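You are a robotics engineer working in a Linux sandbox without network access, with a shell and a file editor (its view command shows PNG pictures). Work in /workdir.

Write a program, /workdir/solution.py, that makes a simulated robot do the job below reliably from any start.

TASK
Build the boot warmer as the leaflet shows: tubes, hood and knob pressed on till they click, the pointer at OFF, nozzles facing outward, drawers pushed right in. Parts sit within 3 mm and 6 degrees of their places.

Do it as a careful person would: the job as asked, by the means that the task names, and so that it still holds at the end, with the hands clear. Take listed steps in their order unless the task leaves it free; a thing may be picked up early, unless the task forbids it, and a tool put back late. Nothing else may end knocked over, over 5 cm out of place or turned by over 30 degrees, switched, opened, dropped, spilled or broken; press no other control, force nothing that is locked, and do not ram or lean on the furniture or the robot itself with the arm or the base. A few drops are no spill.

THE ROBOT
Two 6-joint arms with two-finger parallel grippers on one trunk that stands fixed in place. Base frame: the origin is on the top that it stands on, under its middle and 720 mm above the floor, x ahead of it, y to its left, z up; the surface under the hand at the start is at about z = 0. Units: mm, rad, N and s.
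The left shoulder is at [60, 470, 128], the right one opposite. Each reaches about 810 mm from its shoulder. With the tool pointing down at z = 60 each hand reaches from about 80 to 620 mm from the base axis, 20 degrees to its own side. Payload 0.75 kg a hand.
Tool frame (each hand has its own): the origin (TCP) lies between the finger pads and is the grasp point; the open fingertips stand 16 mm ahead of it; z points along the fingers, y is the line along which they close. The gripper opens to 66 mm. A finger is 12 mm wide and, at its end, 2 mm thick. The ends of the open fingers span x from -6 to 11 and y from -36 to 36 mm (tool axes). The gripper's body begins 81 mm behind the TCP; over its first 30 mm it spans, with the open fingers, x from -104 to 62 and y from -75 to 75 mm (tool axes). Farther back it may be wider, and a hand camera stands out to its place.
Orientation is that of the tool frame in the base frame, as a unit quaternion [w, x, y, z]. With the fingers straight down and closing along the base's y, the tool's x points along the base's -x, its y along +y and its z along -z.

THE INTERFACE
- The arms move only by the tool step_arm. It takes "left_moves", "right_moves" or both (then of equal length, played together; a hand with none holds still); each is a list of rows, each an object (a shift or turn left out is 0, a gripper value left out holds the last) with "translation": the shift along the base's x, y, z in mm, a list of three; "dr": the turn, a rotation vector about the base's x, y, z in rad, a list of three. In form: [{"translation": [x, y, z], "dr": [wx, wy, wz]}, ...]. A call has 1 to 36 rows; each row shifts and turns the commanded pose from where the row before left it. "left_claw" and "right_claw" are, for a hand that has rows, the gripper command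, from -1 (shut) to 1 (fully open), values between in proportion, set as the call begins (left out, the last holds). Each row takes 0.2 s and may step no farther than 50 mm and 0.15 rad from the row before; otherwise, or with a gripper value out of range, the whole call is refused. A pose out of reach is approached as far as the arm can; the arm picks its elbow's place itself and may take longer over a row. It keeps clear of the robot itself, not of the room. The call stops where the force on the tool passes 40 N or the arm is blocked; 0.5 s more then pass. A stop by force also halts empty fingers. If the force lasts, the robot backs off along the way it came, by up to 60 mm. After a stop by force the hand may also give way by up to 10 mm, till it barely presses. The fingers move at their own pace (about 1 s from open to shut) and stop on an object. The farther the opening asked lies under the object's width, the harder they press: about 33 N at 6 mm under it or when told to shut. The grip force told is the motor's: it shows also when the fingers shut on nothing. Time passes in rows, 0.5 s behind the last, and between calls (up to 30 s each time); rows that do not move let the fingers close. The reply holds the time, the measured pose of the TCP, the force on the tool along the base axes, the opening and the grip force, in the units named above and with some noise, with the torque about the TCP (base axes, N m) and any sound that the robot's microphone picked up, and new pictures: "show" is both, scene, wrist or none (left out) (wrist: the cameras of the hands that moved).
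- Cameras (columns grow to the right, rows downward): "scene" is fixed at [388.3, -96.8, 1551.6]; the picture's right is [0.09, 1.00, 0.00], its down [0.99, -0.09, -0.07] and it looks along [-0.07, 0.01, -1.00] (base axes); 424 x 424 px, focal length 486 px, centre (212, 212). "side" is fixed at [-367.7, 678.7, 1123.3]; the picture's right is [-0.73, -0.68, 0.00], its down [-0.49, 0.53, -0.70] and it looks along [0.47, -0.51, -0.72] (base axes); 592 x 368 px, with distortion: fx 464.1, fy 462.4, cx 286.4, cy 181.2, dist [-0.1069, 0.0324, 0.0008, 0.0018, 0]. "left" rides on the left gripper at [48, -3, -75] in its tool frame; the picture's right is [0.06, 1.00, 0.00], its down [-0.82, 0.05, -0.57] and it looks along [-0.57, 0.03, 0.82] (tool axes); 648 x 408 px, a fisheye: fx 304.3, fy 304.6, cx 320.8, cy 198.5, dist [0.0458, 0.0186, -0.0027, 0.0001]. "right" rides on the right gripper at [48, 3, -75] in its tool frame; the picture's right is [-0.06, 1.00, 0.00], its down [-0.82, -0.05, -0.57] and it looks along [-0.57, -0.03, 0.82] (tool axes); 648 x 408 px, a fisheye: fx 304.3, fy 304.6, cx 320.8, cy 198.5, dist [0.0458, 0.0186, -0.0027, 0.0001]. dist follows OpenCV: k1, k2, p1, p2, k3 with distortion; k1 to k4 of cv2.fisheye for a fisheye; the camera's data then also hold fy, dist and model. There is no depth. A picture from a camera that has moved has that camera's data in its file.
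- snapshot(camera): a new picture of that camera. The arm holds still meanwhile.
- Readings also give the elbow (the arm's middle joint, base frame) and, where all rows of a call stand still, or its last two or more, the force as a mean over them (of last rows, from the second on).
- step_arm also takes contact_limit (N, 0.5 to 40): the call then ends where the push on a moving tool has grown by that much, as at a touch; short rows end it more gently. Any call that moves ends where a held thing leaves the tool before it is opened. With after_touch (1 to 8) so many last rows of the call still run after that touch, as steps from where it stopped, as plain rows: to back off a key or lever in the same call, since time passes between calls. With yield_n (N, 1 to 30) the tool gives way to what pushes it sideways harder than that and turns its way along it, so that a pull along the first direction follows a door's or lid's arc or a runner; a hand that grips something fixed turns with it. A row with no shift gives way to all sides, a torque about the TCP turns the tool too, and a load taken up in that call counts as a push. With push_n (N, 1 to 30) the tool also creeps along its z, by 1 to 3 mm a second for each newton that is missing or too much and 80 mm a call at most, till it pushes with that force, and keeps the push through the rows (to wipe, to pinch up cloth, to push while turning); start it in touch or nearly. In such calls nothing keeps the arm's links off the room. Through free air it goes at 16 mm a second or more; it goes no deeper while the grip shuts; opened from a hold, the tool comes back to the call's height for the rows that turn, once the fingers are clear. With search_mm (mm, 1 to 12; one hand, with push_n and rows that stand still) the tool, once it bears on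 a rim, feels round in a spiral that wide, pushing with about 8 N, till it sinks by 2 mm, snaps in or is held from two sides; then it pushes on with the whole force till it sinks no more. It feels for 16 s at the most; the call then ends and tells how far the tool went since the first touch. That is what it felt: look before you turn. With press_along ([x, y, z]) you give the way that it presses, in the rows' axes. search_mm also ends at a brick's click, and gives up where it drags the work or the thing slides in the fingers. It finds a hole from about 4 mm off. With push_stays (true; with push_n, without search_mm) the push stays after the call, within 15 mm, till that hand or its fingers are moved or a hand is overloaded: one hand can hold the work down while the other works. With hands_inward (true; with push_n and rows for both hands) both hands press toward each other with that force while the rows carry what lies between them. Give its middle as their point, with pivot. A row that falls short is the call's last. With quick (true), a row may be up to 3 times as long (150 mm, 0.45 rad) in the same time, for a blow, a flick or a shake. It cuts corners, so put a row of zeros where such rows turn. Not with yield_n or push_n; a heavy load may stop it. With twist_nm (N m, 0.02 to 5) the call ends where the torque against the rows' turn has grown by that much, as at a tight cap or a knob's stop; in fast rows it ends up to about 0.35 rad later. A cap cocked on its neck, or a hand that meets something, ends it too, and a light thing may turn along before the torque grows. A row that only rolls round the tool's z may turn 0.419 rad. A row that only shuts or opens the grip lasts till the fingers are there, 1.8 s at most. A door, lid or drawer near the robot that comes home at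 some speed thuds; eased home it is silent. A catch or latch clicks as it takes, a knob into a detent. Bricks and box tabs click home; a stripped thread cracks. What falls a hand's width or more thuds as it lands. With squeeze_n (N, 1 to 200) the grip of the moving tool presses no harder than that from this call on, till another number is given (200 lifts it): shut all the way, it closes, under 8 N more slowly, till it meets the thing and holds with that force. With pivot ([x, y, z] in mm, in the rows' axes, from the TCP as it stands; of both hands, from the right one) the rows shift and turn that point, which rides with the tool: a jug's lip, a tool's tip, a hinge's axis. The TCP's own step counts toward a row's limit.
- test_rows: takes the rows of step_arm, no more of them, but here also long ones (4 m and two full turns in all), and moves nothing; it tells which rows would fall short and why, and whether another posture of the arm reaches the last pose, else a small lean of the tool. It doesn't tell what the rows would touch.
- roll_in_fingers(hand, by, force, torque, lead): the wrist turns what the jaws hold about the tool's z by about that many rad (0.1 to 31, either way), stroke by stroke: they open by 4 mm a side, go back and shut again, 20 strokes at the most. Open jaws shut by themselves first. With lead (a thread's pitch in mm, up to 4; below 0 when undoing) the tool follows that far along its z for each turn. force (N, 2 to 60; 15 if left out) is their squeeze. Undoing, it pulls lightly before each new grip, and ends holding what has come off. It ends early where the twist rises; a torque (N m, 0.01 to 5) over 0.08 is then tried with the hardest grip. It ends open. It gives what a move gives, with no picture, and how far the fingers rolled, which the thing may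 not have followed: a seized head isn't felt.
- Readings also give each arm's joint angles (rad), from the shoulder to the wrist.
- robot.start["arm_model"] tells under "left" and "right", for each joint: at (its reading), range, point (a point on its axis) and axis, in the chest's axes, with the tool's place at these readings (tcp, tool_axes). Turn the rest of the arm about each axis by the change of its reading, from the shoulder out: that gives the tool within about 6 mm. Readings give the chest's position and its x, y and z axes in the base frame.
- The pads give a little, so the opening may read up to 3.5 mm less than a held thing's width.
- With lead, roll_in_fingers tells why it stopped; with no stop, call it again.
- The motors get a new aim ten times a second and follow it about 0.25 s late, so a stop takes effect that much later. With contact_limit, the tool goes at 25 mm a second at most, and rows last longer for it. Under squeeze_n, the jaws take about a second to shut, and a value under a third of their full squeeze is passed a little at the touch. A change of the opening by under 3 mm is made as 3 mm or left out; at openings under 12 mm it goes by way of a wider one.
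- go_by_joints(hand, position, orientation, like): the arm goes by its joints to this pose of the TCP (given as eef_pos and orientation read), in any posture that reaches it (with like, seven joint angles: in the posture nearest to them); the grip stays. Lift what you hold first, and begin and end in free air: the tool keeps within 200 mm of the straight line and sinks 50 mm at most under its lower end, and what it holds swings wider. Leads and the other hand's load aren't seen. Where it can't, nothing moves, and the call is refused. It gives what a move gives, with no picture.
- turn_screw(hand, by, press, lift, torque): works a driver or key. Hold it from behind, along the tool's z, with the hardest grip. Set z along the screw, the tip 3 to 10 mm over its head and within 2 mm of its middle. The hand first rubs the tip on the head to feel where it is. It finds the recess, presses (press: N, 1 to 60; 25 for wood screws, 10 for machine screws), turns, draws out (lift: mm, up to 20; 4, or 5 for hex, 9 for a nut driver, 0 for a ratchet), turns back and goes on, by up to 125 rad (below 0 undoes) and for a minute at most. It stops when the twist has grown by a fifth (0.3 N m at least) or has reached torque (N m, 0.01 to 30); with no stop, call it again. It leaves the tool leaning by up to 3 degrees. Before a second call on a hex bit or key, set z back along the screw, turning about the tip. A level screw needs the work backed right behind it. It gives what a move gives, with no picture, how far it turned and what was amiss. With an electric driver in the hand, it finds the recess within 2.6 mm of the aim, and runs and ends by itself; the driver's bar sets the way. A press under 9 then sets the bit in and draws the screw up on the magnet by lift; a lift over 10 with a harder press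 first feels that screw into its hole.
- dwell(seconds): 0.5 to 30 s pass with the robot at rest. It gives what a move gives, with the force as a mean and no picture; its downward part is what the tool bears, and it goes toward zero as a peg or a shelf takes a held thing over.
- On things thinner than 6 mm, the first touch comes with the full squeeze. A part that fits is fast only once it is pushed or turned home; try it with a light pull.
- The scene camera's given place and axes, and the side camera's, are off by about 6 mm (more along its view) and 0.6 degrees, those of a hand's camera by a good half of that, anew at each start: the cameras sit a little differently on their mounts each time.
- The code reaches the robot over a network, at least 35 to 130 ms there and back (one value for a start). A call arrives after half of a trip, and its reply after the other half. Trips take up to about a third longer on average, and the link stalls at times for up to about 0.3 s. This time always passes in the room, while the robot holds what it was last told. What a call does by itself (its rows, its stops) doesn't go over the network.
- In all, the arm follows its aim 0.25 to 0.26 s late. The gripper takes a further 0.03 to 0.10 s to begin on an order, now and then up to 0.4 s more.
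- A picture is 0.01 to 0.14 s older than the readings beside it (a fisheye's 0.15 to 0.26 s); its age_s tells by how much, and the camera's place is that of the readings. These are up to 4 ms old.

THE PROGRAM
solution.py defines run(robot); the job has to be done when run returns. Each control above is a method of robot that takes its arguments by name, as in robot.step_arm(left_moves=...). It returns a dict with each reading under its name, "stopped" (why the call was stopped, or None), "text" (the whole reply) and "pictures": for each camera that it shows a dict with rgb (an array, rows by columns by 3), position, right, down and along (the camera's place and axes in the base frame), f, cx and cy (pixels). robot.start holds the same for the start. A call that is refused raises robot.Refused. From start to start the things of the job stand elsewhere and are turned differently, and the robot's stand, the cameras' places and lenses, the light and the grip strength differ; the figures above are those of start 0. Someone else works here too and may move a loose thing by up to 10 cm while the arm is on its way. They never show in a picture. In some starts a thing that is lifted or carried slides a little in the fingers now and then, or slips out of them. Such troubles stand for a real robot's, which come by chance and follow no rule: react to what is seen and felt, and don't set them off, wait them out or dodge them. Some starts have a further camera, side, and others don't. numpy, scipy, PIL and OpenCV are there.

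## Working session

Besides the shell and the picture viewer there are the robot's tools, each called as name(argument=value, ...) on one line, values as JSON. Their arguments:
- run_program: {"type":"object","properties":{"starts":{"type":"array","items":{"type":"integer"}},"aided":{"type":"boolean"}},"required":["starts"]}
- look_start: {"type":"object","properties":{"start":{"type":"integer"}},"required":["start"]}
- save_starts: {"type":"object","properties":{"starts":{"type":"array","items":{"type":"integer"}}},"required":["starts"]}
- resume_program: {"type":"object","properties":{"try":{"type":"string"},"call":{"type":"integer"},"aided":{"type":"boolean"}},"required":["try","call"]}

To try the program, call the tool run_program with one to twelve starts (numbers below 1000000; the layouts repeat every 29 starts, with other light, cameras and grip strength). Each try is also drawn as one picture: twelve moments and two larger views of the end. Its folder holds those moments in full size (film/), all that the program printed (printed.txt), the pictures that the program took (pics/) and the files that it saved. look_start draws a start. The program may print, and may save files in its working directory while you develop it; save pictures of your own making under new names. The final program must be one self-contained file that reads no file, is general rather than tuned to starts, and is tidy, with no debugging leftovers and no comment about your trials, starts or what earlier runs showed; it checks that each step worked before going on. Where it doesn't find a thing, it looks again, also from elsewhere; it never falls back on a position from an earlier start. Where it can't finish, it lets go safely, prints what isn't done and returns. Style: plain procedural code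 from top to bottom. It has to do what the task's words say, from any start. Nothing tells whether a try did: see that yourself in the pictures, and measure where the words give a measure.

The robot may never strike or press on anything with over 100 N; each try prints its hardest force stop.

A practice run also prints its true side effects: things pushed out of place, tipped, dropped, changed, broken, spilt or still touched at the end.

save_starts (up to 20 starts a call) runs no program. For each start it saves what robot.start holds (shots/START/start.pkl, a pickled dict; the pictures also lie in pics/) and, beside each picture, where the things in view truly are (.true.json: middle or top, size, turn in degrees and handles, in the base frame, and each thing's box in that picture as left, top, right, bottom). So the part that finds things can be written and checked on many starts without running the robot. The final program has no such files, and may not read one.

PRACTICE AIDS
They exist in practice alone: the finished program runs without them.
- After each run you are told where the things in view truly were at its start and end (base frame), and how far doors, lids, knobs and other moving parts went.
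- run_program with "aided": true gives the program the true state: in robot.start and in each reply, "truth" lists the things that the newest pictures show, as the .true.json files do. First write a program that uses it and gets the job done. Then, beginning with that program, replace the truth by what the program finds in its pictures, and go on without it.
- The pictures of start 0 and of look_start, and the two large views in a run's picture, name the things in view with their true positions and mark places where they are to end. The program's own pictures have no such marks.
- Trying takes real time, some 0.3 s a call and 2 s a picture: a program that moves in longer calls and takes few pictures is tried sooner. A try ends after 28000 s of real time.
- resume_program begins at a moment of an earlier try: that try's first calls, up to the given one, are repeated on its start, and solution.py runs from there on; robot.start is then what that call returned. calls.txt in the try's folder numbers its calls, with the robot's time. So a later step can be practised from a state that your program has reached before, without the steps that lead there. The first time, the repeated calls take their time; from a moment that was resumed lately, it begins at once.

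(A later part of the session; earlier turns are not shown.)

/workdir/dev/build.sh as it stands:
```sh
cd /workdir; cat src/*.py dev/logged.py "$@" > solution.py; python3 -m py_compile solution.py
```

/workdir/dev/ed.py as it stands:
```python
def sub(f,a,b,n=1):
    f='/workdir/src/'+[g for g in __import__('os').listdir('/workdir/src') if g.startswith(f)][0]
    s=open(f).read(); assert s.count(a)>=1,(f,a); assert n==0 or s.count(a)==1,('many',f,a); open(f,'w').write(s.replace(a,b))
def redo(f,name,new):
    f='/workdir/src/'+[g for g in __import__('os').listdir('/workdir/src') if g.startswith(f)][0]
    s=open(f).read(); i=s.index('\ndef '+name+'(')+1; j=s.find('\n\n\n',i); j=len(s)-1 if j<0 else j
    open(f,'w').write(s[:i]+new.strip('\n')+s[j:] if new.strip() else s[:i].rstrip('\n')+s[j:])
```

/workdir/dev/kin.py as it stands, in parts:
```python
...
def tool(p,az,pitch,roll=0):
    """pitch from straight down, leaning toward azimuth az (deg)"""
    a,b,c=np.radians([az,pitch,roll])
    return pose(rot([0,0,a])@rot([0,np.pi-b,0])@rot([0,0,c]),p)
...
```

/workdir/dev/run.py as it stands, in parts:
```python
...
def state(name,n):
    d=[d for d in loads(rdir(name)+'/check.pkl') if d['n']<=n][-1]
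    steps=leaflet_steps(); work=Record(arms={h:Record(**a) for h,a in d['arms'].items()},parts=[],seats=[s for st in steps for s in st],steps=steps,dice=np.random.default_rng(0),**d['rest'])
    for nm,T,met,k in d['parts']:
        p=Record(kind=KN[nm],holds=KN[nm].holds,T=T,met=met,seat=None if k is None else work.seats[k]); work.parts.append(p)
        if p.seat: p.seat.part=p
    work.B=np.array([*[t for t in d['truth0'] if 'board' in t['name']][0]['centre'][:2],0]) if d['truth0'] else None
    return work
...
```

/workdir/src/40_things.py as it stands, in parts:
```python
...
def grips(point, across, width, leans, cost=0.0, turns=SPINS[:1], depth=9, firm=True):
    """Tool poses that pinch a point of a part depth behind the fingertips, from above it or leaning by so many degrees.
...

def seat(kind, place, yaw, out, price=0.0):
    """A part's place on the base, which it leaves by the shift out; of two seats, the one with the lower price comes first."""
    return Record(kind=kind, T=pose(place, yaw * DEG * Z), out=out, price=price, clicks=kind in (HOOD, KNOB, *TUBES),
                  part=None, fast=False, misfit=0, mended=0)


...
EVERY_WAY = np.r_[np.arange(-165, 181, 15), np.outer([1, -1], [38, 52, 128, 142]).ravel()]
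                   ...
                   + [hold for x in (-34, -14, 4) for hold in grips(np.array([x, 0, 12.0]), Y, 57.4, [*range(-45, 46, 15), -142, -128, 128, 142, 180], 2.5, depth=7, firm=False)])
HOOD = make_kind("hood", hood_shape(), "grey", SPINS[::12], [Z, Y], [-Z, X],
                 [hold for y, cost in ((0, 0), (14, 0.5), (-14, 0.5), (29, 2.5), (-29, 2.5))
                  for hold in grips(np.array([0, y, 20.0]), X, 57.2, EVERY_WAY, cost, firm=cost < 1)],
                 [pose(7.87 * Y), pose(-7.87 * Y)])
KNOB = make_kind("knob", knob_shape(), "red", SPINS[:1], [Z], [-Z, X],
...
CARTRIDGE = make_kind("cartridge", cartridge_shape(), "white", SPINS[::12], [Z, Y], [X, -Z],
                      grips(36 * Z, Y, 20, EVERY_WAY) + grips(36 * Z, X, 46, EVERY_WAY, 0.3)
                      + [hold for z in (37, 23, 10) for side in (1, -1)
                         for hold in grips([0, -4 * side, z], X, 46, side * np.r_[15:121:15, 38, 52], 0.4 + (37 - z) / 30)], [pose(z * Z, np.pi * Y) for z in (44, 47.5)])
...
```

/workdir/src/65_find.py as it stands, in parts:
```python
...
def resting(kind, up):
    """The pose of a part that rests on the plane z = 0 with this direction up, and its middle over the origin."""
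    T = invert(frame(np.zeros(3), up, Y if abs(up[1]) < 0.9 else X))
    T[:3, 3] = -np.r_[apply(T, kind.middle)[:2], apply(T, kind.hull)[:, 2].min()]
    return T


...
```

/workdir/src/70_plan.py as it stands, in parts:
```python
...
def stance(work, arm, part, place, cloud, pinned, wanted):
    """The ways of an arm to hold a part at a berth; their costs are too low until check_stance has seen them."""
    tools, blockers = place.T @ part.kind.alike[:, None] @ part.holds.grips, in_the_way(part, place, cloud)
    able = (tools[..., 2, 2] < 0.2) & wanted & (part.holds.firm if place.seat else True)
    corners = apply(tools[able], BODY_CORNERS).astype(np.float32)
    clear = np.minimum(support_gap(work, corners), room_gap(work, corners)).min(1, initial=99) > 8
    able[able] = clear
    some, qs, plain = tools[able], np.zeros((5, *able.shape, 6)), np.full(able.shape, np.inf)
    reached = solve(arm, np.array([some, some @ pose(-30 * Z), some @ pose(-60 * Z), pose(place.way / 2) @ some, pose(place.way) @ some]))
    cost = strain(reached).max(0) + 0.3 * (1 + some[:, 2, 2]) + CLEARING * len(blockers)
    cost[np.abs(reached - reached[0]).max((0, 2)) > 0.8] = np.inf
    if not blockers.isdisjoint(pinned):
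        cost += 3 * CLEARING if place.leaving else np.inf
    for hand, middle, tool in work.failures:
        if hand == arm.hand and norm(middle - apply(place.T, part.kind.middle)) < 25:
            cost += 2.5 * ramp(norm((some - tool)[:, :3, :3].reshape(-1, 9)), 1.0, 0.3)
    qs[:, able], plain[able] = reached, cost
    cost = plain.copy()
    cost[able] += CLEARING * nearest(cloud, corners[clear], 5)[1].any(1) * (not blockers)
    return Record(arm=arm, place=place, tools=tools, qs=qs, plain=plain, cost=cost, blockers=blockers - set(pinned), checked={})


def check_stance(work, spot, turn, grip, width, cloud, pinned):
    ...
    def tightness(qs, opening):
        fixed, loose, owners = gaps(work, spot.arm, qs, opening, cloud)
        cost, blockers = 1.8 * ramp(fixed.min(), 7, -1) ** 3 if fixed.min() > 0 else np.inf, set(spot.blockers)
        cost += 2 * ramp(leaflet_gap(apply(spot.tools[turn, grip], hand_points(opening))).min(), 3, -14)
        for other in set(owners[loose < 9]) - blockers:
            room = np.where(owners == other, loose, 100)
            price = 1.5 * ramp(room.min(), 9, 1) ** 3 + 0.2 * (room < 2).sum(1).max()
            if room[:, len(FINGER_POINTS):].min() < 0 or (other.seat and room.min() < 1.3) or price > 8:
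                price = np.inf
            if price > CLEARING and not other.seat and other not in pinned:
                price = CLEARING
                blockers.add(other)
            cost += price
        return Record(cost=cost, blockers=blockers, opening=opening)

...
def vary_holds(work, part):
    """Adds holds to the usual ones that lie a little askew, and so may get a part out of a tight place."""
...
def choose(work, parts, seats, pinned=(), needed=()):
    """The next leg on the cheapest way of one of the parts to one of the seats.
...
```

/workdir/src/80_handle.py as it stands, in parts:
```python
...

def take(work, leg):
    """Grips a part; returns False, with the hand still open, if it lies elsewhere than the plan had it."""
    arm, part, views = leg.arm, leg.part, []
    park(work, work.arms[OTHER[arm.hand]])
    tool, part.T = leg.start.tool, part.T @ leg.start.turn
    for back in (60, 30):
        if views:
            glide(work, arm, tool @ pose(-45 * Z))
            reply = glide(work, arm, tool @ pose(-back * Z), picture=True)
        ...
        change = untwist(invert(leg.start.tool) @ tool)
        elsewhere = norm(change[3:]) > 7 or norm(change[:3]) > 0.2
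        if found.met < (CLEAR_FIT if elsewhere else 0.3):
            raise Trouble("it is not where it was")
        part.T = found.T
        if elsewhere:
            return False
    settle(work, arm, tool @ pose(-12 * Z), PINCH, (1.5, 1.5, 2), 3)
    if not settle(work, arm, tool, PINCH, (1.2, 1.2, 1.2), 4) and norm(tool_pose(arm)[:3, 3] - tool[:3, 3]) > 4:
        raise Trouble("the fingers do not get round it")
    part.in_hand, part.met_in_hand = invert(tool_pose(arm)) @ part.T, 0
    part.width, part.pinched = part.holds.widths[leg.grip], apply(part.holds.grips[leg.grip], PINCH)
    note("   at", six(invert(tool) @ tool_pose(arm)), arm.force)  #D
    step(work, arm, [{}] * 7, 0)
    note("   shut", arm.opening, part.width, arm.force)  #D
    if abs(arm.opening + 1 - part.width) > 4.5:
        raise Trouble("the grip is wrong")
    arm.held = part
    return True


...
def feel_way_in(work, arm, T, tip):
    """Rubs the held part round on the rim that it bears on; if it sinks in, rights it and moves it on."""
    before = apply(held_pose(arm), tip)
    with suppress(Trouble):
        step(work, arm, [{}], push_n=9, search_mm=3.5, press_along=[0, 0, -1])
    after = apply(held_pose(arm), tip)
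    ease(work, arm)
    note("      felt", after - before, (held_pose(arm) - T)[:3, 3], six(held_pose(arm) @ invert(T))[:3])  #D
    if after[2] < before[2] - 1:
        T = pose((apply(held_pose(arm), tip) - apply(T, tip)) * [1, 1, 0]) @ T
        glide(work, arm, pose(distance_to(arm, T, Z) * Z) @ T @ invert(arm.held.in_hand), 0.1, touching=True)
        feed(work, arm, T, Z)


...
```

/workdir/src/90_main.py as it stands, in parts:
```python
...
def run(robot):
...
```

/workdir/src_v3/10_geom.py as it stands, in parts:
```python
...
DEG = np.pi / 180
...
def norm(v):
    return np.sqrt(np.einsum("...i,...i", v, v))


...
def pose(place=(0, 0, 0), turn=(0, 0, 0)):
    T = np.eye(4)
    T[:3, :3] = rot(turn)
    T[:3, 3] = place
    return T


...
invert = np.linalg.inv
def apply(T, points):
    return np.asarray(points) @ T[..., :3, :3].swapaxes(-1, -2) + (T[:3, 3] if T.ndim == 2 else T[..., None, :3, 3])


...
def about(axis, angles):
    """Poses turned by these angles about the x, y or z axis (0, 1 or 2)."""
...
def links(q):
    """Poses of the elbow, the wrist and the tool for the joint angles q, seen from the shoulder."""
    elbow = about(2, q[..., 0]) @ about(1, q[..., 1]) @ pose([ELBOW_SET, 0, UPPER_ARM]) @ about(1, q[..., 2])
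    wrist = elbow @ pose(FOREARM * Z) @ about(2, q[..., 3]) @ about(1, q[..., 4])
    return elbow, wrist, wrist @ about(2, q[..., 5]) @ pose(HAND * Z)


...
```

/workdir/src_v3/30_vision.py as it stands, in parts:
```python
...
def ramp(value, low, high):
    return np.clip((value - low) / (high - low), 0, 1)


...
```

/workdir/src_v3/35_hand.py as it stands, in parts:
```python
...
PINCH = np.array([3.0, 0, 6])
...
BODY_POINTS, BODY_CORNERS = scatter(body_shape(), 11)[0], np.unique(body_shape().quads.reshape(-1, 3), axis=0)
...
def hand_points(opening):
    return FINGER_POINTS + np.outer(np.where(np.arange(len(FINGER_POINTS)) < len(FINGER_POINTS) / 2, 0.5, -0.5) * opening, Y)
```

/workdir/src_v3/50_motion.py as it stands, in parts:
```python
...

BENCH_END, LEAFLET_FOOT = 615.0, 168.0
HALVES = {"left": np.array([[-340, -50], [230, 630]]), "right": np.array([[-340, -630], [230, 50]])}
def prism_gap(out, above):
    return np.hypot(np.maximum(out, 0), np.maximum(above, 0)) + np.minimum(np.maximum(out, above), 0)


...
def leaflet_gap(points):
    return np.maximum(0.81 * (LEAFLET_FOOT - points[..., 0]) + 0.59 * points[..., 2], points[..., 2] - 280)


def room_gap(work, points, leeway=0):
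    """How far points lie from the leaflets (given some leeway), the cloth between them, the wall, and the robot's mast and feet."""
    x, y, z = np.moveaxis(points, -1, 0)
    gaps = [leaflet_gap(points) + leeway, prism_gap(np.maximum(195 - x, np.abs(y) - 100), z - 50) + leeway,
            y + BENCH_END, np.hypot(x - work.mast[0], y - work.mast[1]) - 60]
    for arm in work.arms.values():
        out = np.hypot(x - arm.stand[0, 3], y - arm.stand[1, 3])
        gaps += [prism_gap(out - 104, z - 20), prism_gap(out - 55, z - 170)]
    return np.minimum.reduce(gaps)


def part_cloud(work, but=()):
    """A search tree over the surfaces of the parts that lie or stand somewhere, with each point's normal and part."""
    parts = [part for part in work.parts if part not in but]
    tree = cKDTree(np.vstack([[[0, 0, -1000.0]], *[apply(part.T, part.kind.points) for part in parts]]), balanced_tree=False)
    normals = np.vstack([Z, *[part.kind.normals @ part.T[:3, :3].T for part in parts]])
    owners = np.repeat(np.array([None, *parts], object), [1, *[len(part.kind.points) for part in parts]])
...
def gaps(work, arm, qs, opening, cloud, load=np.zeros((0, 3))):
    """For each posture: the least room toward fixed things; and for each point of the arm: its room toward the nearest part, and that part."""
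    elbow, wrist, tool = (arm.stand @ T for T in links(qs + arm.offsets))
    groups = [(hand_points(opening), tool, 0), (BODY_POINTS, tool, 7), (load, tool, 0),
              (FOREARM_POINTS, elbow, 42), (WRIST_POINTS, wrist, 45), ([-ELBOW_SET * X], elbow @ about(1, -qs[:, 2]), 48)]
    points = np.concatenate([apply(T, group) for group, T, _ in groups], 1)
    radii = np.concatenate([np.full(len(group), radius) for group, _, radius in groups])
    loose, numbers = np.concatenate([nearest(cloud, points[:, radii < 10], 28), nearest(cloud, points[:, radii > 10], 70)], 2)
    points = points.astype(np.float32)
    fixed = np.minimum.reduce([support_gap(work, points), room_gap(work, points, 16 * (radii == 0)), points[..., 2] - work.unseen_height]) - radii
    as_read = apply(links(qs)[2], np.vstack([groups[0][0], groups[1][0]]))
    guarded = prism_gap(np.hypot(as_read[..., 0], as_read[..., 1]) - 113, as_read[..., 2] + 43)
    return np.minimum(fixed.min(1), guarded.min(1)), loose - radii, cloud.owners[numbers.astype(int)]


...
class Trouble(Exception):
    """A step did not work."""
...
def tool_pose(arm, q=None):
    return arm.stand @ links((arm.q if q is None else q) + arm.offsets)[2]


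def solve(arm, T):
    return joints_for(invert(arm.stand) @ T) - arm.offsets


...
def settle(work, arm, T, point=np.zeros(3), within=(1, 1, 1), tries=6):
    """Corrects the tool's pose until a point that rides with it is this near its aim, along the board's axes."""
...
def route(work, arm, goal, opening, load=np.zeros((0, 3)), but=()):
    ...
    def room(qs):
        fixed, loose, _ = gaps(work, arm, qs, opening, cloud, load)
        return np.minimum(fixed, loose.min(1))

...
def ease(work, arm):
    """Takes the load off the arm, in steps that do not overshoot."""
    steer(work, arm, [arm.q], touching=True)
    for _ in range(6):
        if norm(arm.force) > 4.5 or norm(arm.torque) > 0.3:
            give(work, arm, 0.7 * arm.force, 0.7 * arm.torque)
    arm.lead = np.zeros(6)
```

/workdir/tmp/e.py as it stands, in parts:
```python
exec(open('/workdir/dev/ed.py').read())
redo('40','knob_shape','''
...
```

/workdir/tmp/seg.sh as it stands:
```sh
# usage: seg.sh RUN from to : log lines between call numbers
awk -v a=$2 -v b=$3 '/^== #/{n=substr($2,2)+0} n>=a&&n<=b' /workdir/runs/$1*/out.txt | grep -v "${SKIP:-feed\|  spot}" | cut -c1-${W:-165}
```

View /workdir/tmp/a.png

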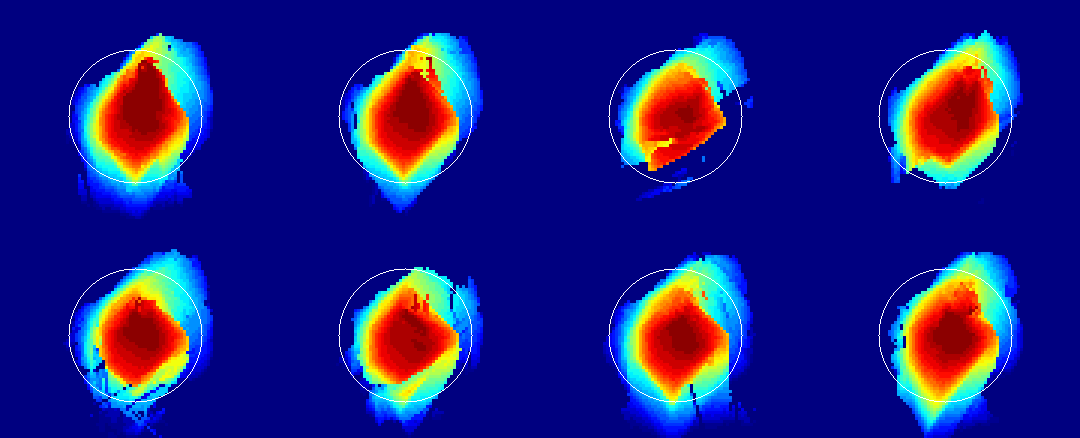

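```bash
cd /workdir && SKIP="support\|  spot\|  #" sh tmp/seg.sh 021_start44 498 608 | cut -c1-150; grep "placed nozzle" runs/021_start44/out.txt | tail -4 | cut -c1-150
```

```text
== #498 t=925 nozzle right cost 2.4 grip 170 from [-225.5 -146.5   14.4] to seat [ 43.2 -96.  219. ]
   seen 0.64 [ 0.1 -1.1  0.5  0.5 -0.7  1.2] err[ 0.  -0.2  0.7] yaw 91/91 tilt 91/92
   seen 0.56 [ 2.2 -0.5  0.7 -0.1  0.2 -0.9] err[-0.   0.1 -0.2] yaw 91/91 tilt 92/92
   at [-0.3  0.1  0.   0.7  0.6  0.7] [ 1.4 -0.1 -3.6]
   shut 31.6 32.7 [0.  0.7 0.5]
   held 0.46 179 [ 1.6  0.5 -1.4 -0.7  1.1 -0.6] open 31.6 err[-0.2 -0.8  0.6] yaw 93/93 tilt 92/92
   held 0.54 222 [-5.1  3.2 -0.7 -0.4  0.3 -1.2] open 30.8 err[-0.9  0.5  0.5] yaw -87/-83 tilt 4/4
   held 0.58 264 [-0.7 -0.4 -0.  -0.3 -0.   0.3] open 30.8 err[-0.2  0.8  0.1] yaw -89/-86 tilt 1/2
   mouth [0. 0.] [ 0.4 -0.1 20.7] [ 0.8  3.9 -1.3]
      feed 15.7 lag 1.0 [ 0.7 -0.7 16.7] [0.2 0.5 0.7]
      feed 10.7 lag 3.3 [ 0.4 -1.  14. ] [0.4 0.2 2.6]
      feed 5.7 lag 7.7 [ 0.7 -1.1 13.4] [1.4 1.6 3.8]
      feed 0.7 lag 4.9 [ 0.8 -0.9  5.6] [2.6 1.9 0.8]
      feed -4.3 lag 4.4 [ 0.9 -0.7  0.1] [-0.2  0.2  1.9]
      feed -9.3 lag 9.4 [ 1.1 -0.5  0.1] [-1.3 -0.1  5.7]
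      eased [ 1.2 -0.5  0.3] [ 0.4  1.  -1.3] [-0.  1. -0.]
   placed nozzle 0.66 [0.4 1.1 3.  0.2 2.2 1.2] err[0.2 0.1 0.8] yaw -88/-87 tilt 1/0
== #531 t=983 nozzle left cost 3.1 grip 597 from [ 42.6 264.6  24.3] to seat [-43.9 -95.6 159. ]
   seen 0.80 [-0.8 -0.2  0.   1.   0.   0.9] err[-0.4  0.6  1.2] yaw -80/-80 tilt 89/90
   seen 0.80 [-0.2  0.2 -0.  -0.2  0.  -0.3] err[-0.6  0.7  0.9] yaw -81/-80 tilt 90/90
   at [-0.  -0.1  0.1  0.2 -0.   0.2] [0.6 0.4 1.7]
   shut 31.8 32.7 [ 1.3 -0.3  4.2]
   held 0.63 295 [ 1.   0.2 -1.9 -0.5  0.5  0.2] open 31.8 err[-0.7  0.5  0.3] yaw -79/-79 tilt 91/91
   held 0.57 253 [-0.1  0.  -0.1 -0.6 -0.1  0.7] open 31.6 err[-1.6  1.5 -0.3] yaw -91/-86 tilt 2/2
   held 0.58 262 [ 0.1  0.1  0.1 -0.   0.   0. ] open 31.6 err[-2.6  1.6 -0.8] yaw -90/-86 tilt 1/0
   mouth [0. 0.] [ 0.5 -0.5 20.8] [-0.3  1.  -1.9]
      feed 15.8 lag 1.4 [ 0.7 -0.2 17.2] [ 0.1 -1.   0.6]
      feed 10.8 lag 0.8 [ 1.  -0.2 11.6] [-0.5  0.   1.4]
      feed 5.8 lag 1.3 [ 0.7 -0.4  7.1] [-0.3 -0.7  1.3]
      feed 0.8 lag 1.1 [ 0.8 -0.5  1.8] [-0.3 -0.9  2.8]
      feed -4.2 lag 4.0 [ 0.7 -0.6 -0.2] [-1.6  0.5  2.7]
      feed -9.2 lag 8.8 [ 0.8 -0.8 -0.3] [-3.5  3.3  8.8]
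      eased [ 0.8 -0.8 -0.2] [-1.6  2.6  0.2] [ 0.  0. -0.]
   placed nozzle 0.77 [-1.   0.3  4.5 -0.3 -1.4 -0. ] err[-2.   1.4 -0.6] yaw -86/-85 tilt 1/0
   placed nozzle 0.63 [-0.5 -0.1  5.3  0.4  0.1 -0. ] err[ 0.2 -0.1 -1. ] yaw -85/-85 tilt 0/0
   crooked nozzle 0.8876009879874968 False MEND
== #569 t=1057 nozzle left cost 0.5 grip 229 from [ -41.6 -111.2  180.8] to seat [-43.3 -95.4 159. ]
   seen 0.90 [ 0.5 -0.5  0.2  0.9  0.6  0.8] err[0.3 1.4 0.6] yaw -85/-85 tilt 0/0
   seen 0.84 [ 0.2 -0.1  0.1  0.   0.  -0.2] err[0.3 1.4 0.4] yaw -85/-85 tilt 1/0
   at [ 0.1 -0.1  0.3 -0.5 -0.8  1.3] [ 1.7 -2.6 -1.1]
   shut 30.4 30.03464000000001 [ 1.2 -0.9  0.2]
   held 0.55 280 [-0.2  1.6 -0.6 -0.8 -0.6  0.9] open 28.4 err[-0.   2.   0.8] yaw -83/-83 tilt 2/2
   held 0.52 257 [-0.   0.7  0.  -0.3  0.   0.2] open 28.4 err[0.3 1.4 0.9] yaw -90/-90 tilt 1/0
   held 0.54 260 [-0.1  1.  -1.  -0.5  0.3  1.3] open 28.4 err[ 0.9  0.2 -0.7] yaw -90/-91 tilt 1/0
   mouth [0. 0.] [-0.6  0.3 19.6] [ 2.1 -3.5 -0.2]
      feed 14.6 lag -1.3 [ 0.7 -0.3 13.3] [ 3.7 -5.6  0. ]
      feed 9.6 lag -0.4 [-0.6  0.2  9.2] [ 2.7 -5.2  1. ]
      feed 4.6 lag 0.5 [-0.7  0.2  5.1] [ 2.1 -3.4  1. ]
      feed -0.4 lag 0.7 [-0.4  0.1  0.3] [ 1.1 -3.   1.4]
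      feed -5.4 lag 5.1 [-0.  -1.3 -0.3] [ 1.7 -1.7  9.1]
      eased [ 0.1 -1.5 -0.3] [ 1.4 -2.7  2.5] [0. 1. 0.]
   placed nozzle 0.72 [ 0.1  0.7 -3.7  0.4 -0.6  2.3] err[-0.2  1.3  0.1] yaw -94/-94 tilt 0/0
   placed nozzle 0.68 [-1.2  0.6 -4.8  0.3 -0.7  0.8] err[-0.5 -0.1  0.3] yaw -95/-94 tilt 1/0
   crooked nozzle 0.8000623511793611 False MEND
== #608 t=1129 nozzle left cost 0.6 grip 229 from [ -44.1 -111.5  181.4] to seat [-42.5 -95.5 159. ]
   seen 0.88 [-0.2 -0.9  0.4  0.4  1.   0.2] err[0.2 1.4 0.6] yaw -95/-94 tilt 1/0
   seen 0.85 [ 0.2 -0.1  0.3  0.   0.2  0.1] err[0.3 1.7 0.7] yaw -94/-94 tilt 1/0
   at [-0.1 -0.2 -0.  -0.7  0.3  1. ] [ 3.4 -5.6  2. ]
   shut 28.2 30.03464000000001 [ 3.  -5.1  0.7]
   held 0.56 277 [ 0.8  0.7  1.  -0.1  0.4  1.6] open 28.2 err[ 0.5  0.4 -0.8] yaw -96/-94 tilt 1/1
   held 0.57 292 [ 0.9 -0.4  0.8  0.1  0.1  0.1] open 28.2 err[-0.8  1.1 -1.1] yaw -91/-89 tilt 0/0
   held 0.56 279 [ 0.5 -0.3  0.3  0.1  0.1 -0.2] open 28.2 err[-0.8  1.2 -0.6] yaw -91/-87 tilt 0/1
   mouth [0. 0.] [ 0.5 -0.3 20. ] [ 3.6 -5.2  2.5]
      feed 15.0 lag -0.1 [ 1.2 -0.2 14.9] [ 3.4 -5.4  1.6]
      feed 10.0 lag -0.3 [ 0.4 -0.2  9.7] [ 3.3 -5.9  1.2]
      feed 5.0 lag -2.1 [0.3 0.1 2.9] [ 2.3 -4.2  1.1]
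      feed 0.0 lag -0.7 [ 0.4 -0.1 -0.7] [ 2.7 -4.8  2.2]
      feed -5.0 lag 4.2 [ 0.6 -1.1 -0.8] [ 1.3 -1.3  9.6]
      eased [ 0.5 -1.1 -0.7] [ 0.4 -1.5 -0.4] [-1. -1.  0.]
   placed nozzle 0.86 [ 0.   0.6  3.1 -0.4  0.1  0.5] err[-0.3  1.7  0.5] yaw -87/-87 tilt 1/0
!! TROUBLE #642 there is no way to move the nozzle
   again nozzle 0.61 2037 [-0.7 -0.5  0.9]
   placed nozzle 0.69 [0.2 0.3 0.7 0.1 0.4 1. ] err[-0.3 -0.3  0.2] yaw 90/90 tilt 0/0
   placed nozzle 0.72 [ 0.4  0.2  1.7 -0.5  0.2  0.6] err[-0.4  0.2 -0.1] yaw 92/91 tilt 0/0
   placed nozzle 0.61 [-1.6  0.9  2.1  0.6 -0.7  0.8] err[-0.1 -0.2  0.4] yaw -88/-87 tilt 2/0
   placed nozzle 0.62 [-1.7  0.4  2.   0.4 -0.2  0.7] err[-0.5  0.2  0.4] yaw -88/-87 tilt 2/0
```

```bash
cd /workdir && cat > tmp/e1.py <<'EOF'
exec(open('/workdir/dev/ed.py').read())
sub('50','BENCH_END, LEAFLET_FOOT = 615.0, 168.0','BENCH_END, BENCH_BACK, LEAFLET_FOOT = 615.0, 370.0, 168.0')
redo('50','leaflet_gap','''
def backdrop_gap(points):
    """How far points lie from the two leaflets, which lean back behind the board, and from the cloth between them."""
    x, y, z = np.moveaxis(points, -1, 0)
    leaflets = prism_gap(np.minimum(170 - y, y + 105), np.maximum(0.81 * (LEAFLET_FOOT - x) + 0.59 * z, z - 280))
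    return np.minimum(leaflets, np.hypot(np.hypot(x - 283, y - 12), z - 15) - 103)
''')
redo('50','room_gap','''
def room_gap(work, points, leeway=0):
    """How far points lie from the leaflets and the cloth (given some leeway), the walls, and the robot's mast and feet."""
    x, y, z = np.moveaxis(points, -1, 0)
    gaps = [backdrop_gap(points) + leeway, y + BENCH_END, BENCH_BACK - x, np.hypot(x - work.mast[0], y - work.mast[1]) - 60]
    for arm in work.arms.values():
        out = np.hypot(x - arm.stand[0, 3], y - arm.stand[1, 3])
        gaps += [prism_gap(out - 104, z - 20), prism_gap(out - 55, z - 170)]
    return np.minimum.reduce(gaps)


def guard_gap(qs, opening):
    """For each posture: how far the hand stays from the zone round the arm's foot that the robot's own guard may keep it out of."""
    x, y, z = np.moveaxis(apply(links(qs)[2], np.vstack([hand_points(opening), BODY_POINTS])), -1, 0)
    return prism_gap(np.hypot(np.maximum(np.abs(x) - 25, 0), np.maximum(np.abs(y) - 15, 0)) - 90, z + 40).min(1)
''')
sub('50','''    as_read = apply(links(qs)[2], np.vstack([groups[0][0], groups[1][0]]))
    guarded = prism_gap(np.hypot(as_read[..., 0], as_read[..., 1]) - 113, as_read[..., 2] + 43)
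    return np.minimum(fixed.min(1), guarded.min(1)), loose''','''    return fixed.min(1), loose''')
sub('50','return np.minimum(fixed, loose.min(1))','return np.minimum.reduce([fixed, loose.min(1), guard_gap(qs, opening) + 8])')
sub('70','''        cost, blockers = 1.8 * ramp(fixed.min(), 7, -1) ** 3 if fixed.min() > 0 else np.inf, set(spot.blockers)
        cost += 2 * ramp(leaflet_gap(''','''        guard, blockers = guard_gap(qs, opening).min(), set(spot.blockers)
        cost = 1.8 * ramp(fixed.min(), 7, -1) ** 3 + 8 * ramp(guard, 6, -14) if fixed.min() > 0 and guard > -14 else np.inf
        cost += 2 * ramp(backdrop_gap(''')
sub('40','''def seat(kind''','''def hood_grips():
    """Across the hood's width and, for a hood that lies on its long side, across its height at a wall."""
    holds = [hold for y, cost in ((0, 0), (14, 0.5), (-14, 0.5), (29, 2.5), (-29, 2.5))
             for hold in grips(np.array([0, y, 20.0]), X, 57.2, EVERY_WAY, cost, firm=cost < 1)]
    for y, leans in ((0, [0]), (36, [-38, -45, -52]), (-36, [38, 45, 52])):
        holds += grips(np.array([-15.5, y, 26.5]), X, 31.1, leans, 1, [about(1, np.pi / 2)], 7, False)
    return holds


def seat(kind''')
sub('40','''[Z, Y], [-Z, X],
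                 [hold for y, cost in ((0, 0), (14, 0.5), (-14, 0.5), (29, 2.5), (-29, 2.5))
                  for hold in grips(np.array([0, y, 20.0]), X, 57.2, EVERY_WAY, cost, firm=cost < 1)],
                 [pose(7.87 * Y), pose(-7.87 * Y)])''','''[Z, Y], [-Z, X], hood_grips(), [pose(7.87 * Y), pose(-7.87 * Y)])''')
sub('80','''    if not settle(work, arm, tool, PINCH, (1.2, 1.2, 1.2), 4) and norm(tool_pose(arm)[:3, 3] - tool[:3, 3]) > 4:
        raise Trouble("the fingers do not get round it")
    part.in_hand, part.met_in_hand = invert(tool_pose(arm)) @ part.T, 0
    part.width, part.pinched = part.holds.widths[leg.grip], apply(part.holds.grips[leg.grip], PINCH)
''','''    settle(work, arm, tool, PINCH, (1.2, 1.2, 1.2), 4)
    part.in_hand, part.met_in_hand = invert(tool_pose(arm)) @ part.T, 0
    part.width, part.pinched = part.holds.widths[leg.grip], apply(part.holds.grips[leg.grip], PINCH)
    if norm(tool_pose(arm)[:3, 3] - tool[:3, 3]) > 4 and not is_between_pads(part):
        raise Trouble("the fingers do not get round it")
''')
sub('80','''def take(work''','''def is_between_pads(part):
    """Whether both pads reach well over the faces that they are to pinch."""
    x, y, z = apply(part.in_hand, part.kind.points).T
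    covered = (np.abs(x - PINCH[0]) < 4) & (z < 4)
    return all((covered & (np.abs(y - side * part.width / 2) < 3)).any() for side in (1, -1))


def take(work''')
EOF
python3 tmp/e1.py; grep -n leaflet_gap src/*.py; export OMP_NUM_THREADS=1 OPENBLAS_NUM_THREADS=1
cat > tmp/q3.py <<'EOF'
exec(open('/workdir/dev/run.py').read())
H=HOOD.holds; print([(k,G[:3,3].round().tolist(),G[:3,2].round(1).tolist(),round(H.costs[k],1)) for k,G in enumerate(H.grips) if H.widths[k]<40][::2])
def show(w,kind):
    seats=[s for s in w.seats if s.kind is kind and not s.part]; parts=[p for p in w.parts if p.kind is kind and not p.seat]
    for i in range(4):
        t0=time.time()
        try: leg=choose(w,parts,seats)
        except NoWay: print('noway'); [vary_holds(w,p) for p in parts]; continue
        G=leg.part.holds.grips[leg.grip]; print(leg.part.kind.name,leg.arm.hand,round(leg.cost,1),leg.grip,G[:3,3],G[:3,2],'guard',guard_gap(solve(leg.arm,leg.start.tool)[None],leg.start.opening),'seat' if leg.end.place.seat else leg.end.place.T[:3,2:].T,'%.0fs'%(time.time()-t0))
        if leg.end.place.seat and leg.part.kind is kind: break
        leg.part.T=leg.end.place.T@leg.end.turn
w=state('021_start46',231); show(w,HOOD)
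w=state('021_start46',320); w.failures=[]; p=[p for p in w.parts if p.kind is HOOD][0]; p.T=pose([-40.3,279,9],-138*DEG*Z)@resting(HOOD,X); show(w,HOOD)
w=state('021_start48',241); show(w,HOOD)
w=state('020_start39',10**6); show(w,HOOD)
w=state('021_start45',188); p=[p for p in w.parts if p.kind is CARTRIDGE and not p.seat][0]; p.T=pose([181.3,109,0],33*DEG*Z)@resting(CARTRIDGE,Y); show(w,CARTRIDGE)
w=state('021_start45',188); p=[p for p in w.parts if p.kind is CARTRIDGE and not p.seat][0]; p.T=pose([181.3,109,0],123*DEG*Z)@resting(CARTRIDGE,Y); show(w,CARTRIDGE)
w=state('021_start45',188); p=[p for p in w.parts if p.kind is CARTRIDGE and not p.seat][0]; p.T=pose([181.3,109,0],213*DEG*Z)@resting(CARTRIDGE,Y); show(w,CARTRIDGE)
EOF
python3 tmp/q3.py
```

```text
[(312, [34.0, -3.0, 16.0], [-1.0, 0.0, -0.0], np.float64(2.1)), (314, [35.0, 39.0, 16.0], [-0.8, -0.6, -0.0], np.float64(2.0)), (316, [34.0, 40.0, 16.0], [-0.7, -0.7, -0.0], np.float64(2.0)), (318, [34.0, 40.0, 16.0], [-0.6, -0.8, -0.0], np.float64(2.1)), (320, [31.0, -43.0, 16.0], [-0.8, 0.6, -0.0], np.float64(2.2)), (322, [30.0, -44.0, 16.0], [-0.7, 0.7, -0.0], np.float64(2.1)), (324, [29.0, -44.0, 16.0], [-0.6, 0.8, -0.0], np.float64(2.0))]
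hood left 3.7 121 [ 0.  20.1 22.9] [ 0.  -0.6 -0.8] guard [-0.9] seat 3s
hood left 6.4 321 [ 34.7 -38.6  15.5] [-0.8  0.6 -0. ] guard [5.5] [[  -0.9    0.5    0. ]
 [-174.5   96.2   38.9]] 1s
hood left 0.6 48 [ 0.  -6.1 22.9] [ 0.   0.6 -0.8] guard [115.3] seat 0s
hood left 8.5 121 [ 0.  20.1 22.9] [ 0.  -0.6 -0.8] guard [-12.6] seat 2s
hood left 4.2 81 [ 0.  20.4 22.1] [ 0.  -0.7 -0.7] guard [-1.9] seat 1s
noway
nozzle left 13.1 939 [27.7 -5.5 33.7] [-0.5  0.5  0.7] guard [341.8] [[ -0.8  -0.4  -0.4]
 [  6.8 235.6  32.9]] 9s
cartridge left 9.2 641 [ -0.2 -11.8  36.1] [0.1 0.9 0.4] guard [388.3] [[  -1.     0.     0. ]
 [-154.   164.    10.1]] 2s
cartridge left 1.7 147 [ 0.  -6.9 43.1] [ 0.   0.8 -0.6] guard [150.5] seat 0s
cartridge left 7.8 137 [ 0.  -9.  41.5] [ 0.   1.  -0.3] guard [332.8] [[ -1.    0.    0. ]
 [-22.  236.   19.1]] 3s
cartridge left 1.7 147 [ 0.  -6.9 43.1] [ 0.   0.8 -0.6] guard [120.9] seat 0s
noway
nozzle left 13.1 939 [27.7 -5.5 33.7] [-0.5  0.5  0.7] guard [341.8] [[ -0.8  -0.4  -0.4]
 [  6.8 235.6  32.9]] 6s
cartridge left 8.7 432 [  0.5 -13.3   9.3] [-0.1  0.9 -0.4] guard [389.9] [[  -1.     0.     0. ]
 [-154.   164.    10.1]] 2s
cartridge left 1.7 147 [ 0.  -6.9 43.1] [ 0.   0.8 -0.6] guard [150.5] seat 0s
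```

```bash
cd /workdir && cat > tmp/e1.py <<'EOF'
exec(open('/workdir/dev/ed.py').read())
sub('80','''    ease(work, arm)
    place = apply(held_pose''','''    if not arm.held:
        vary_holds(work, part)
    ease(work, arm)
    place = apply(held_pose''')
EOF
python3 tmp/e1.py; sh dev/build.sh
```

```text
(no output)
```

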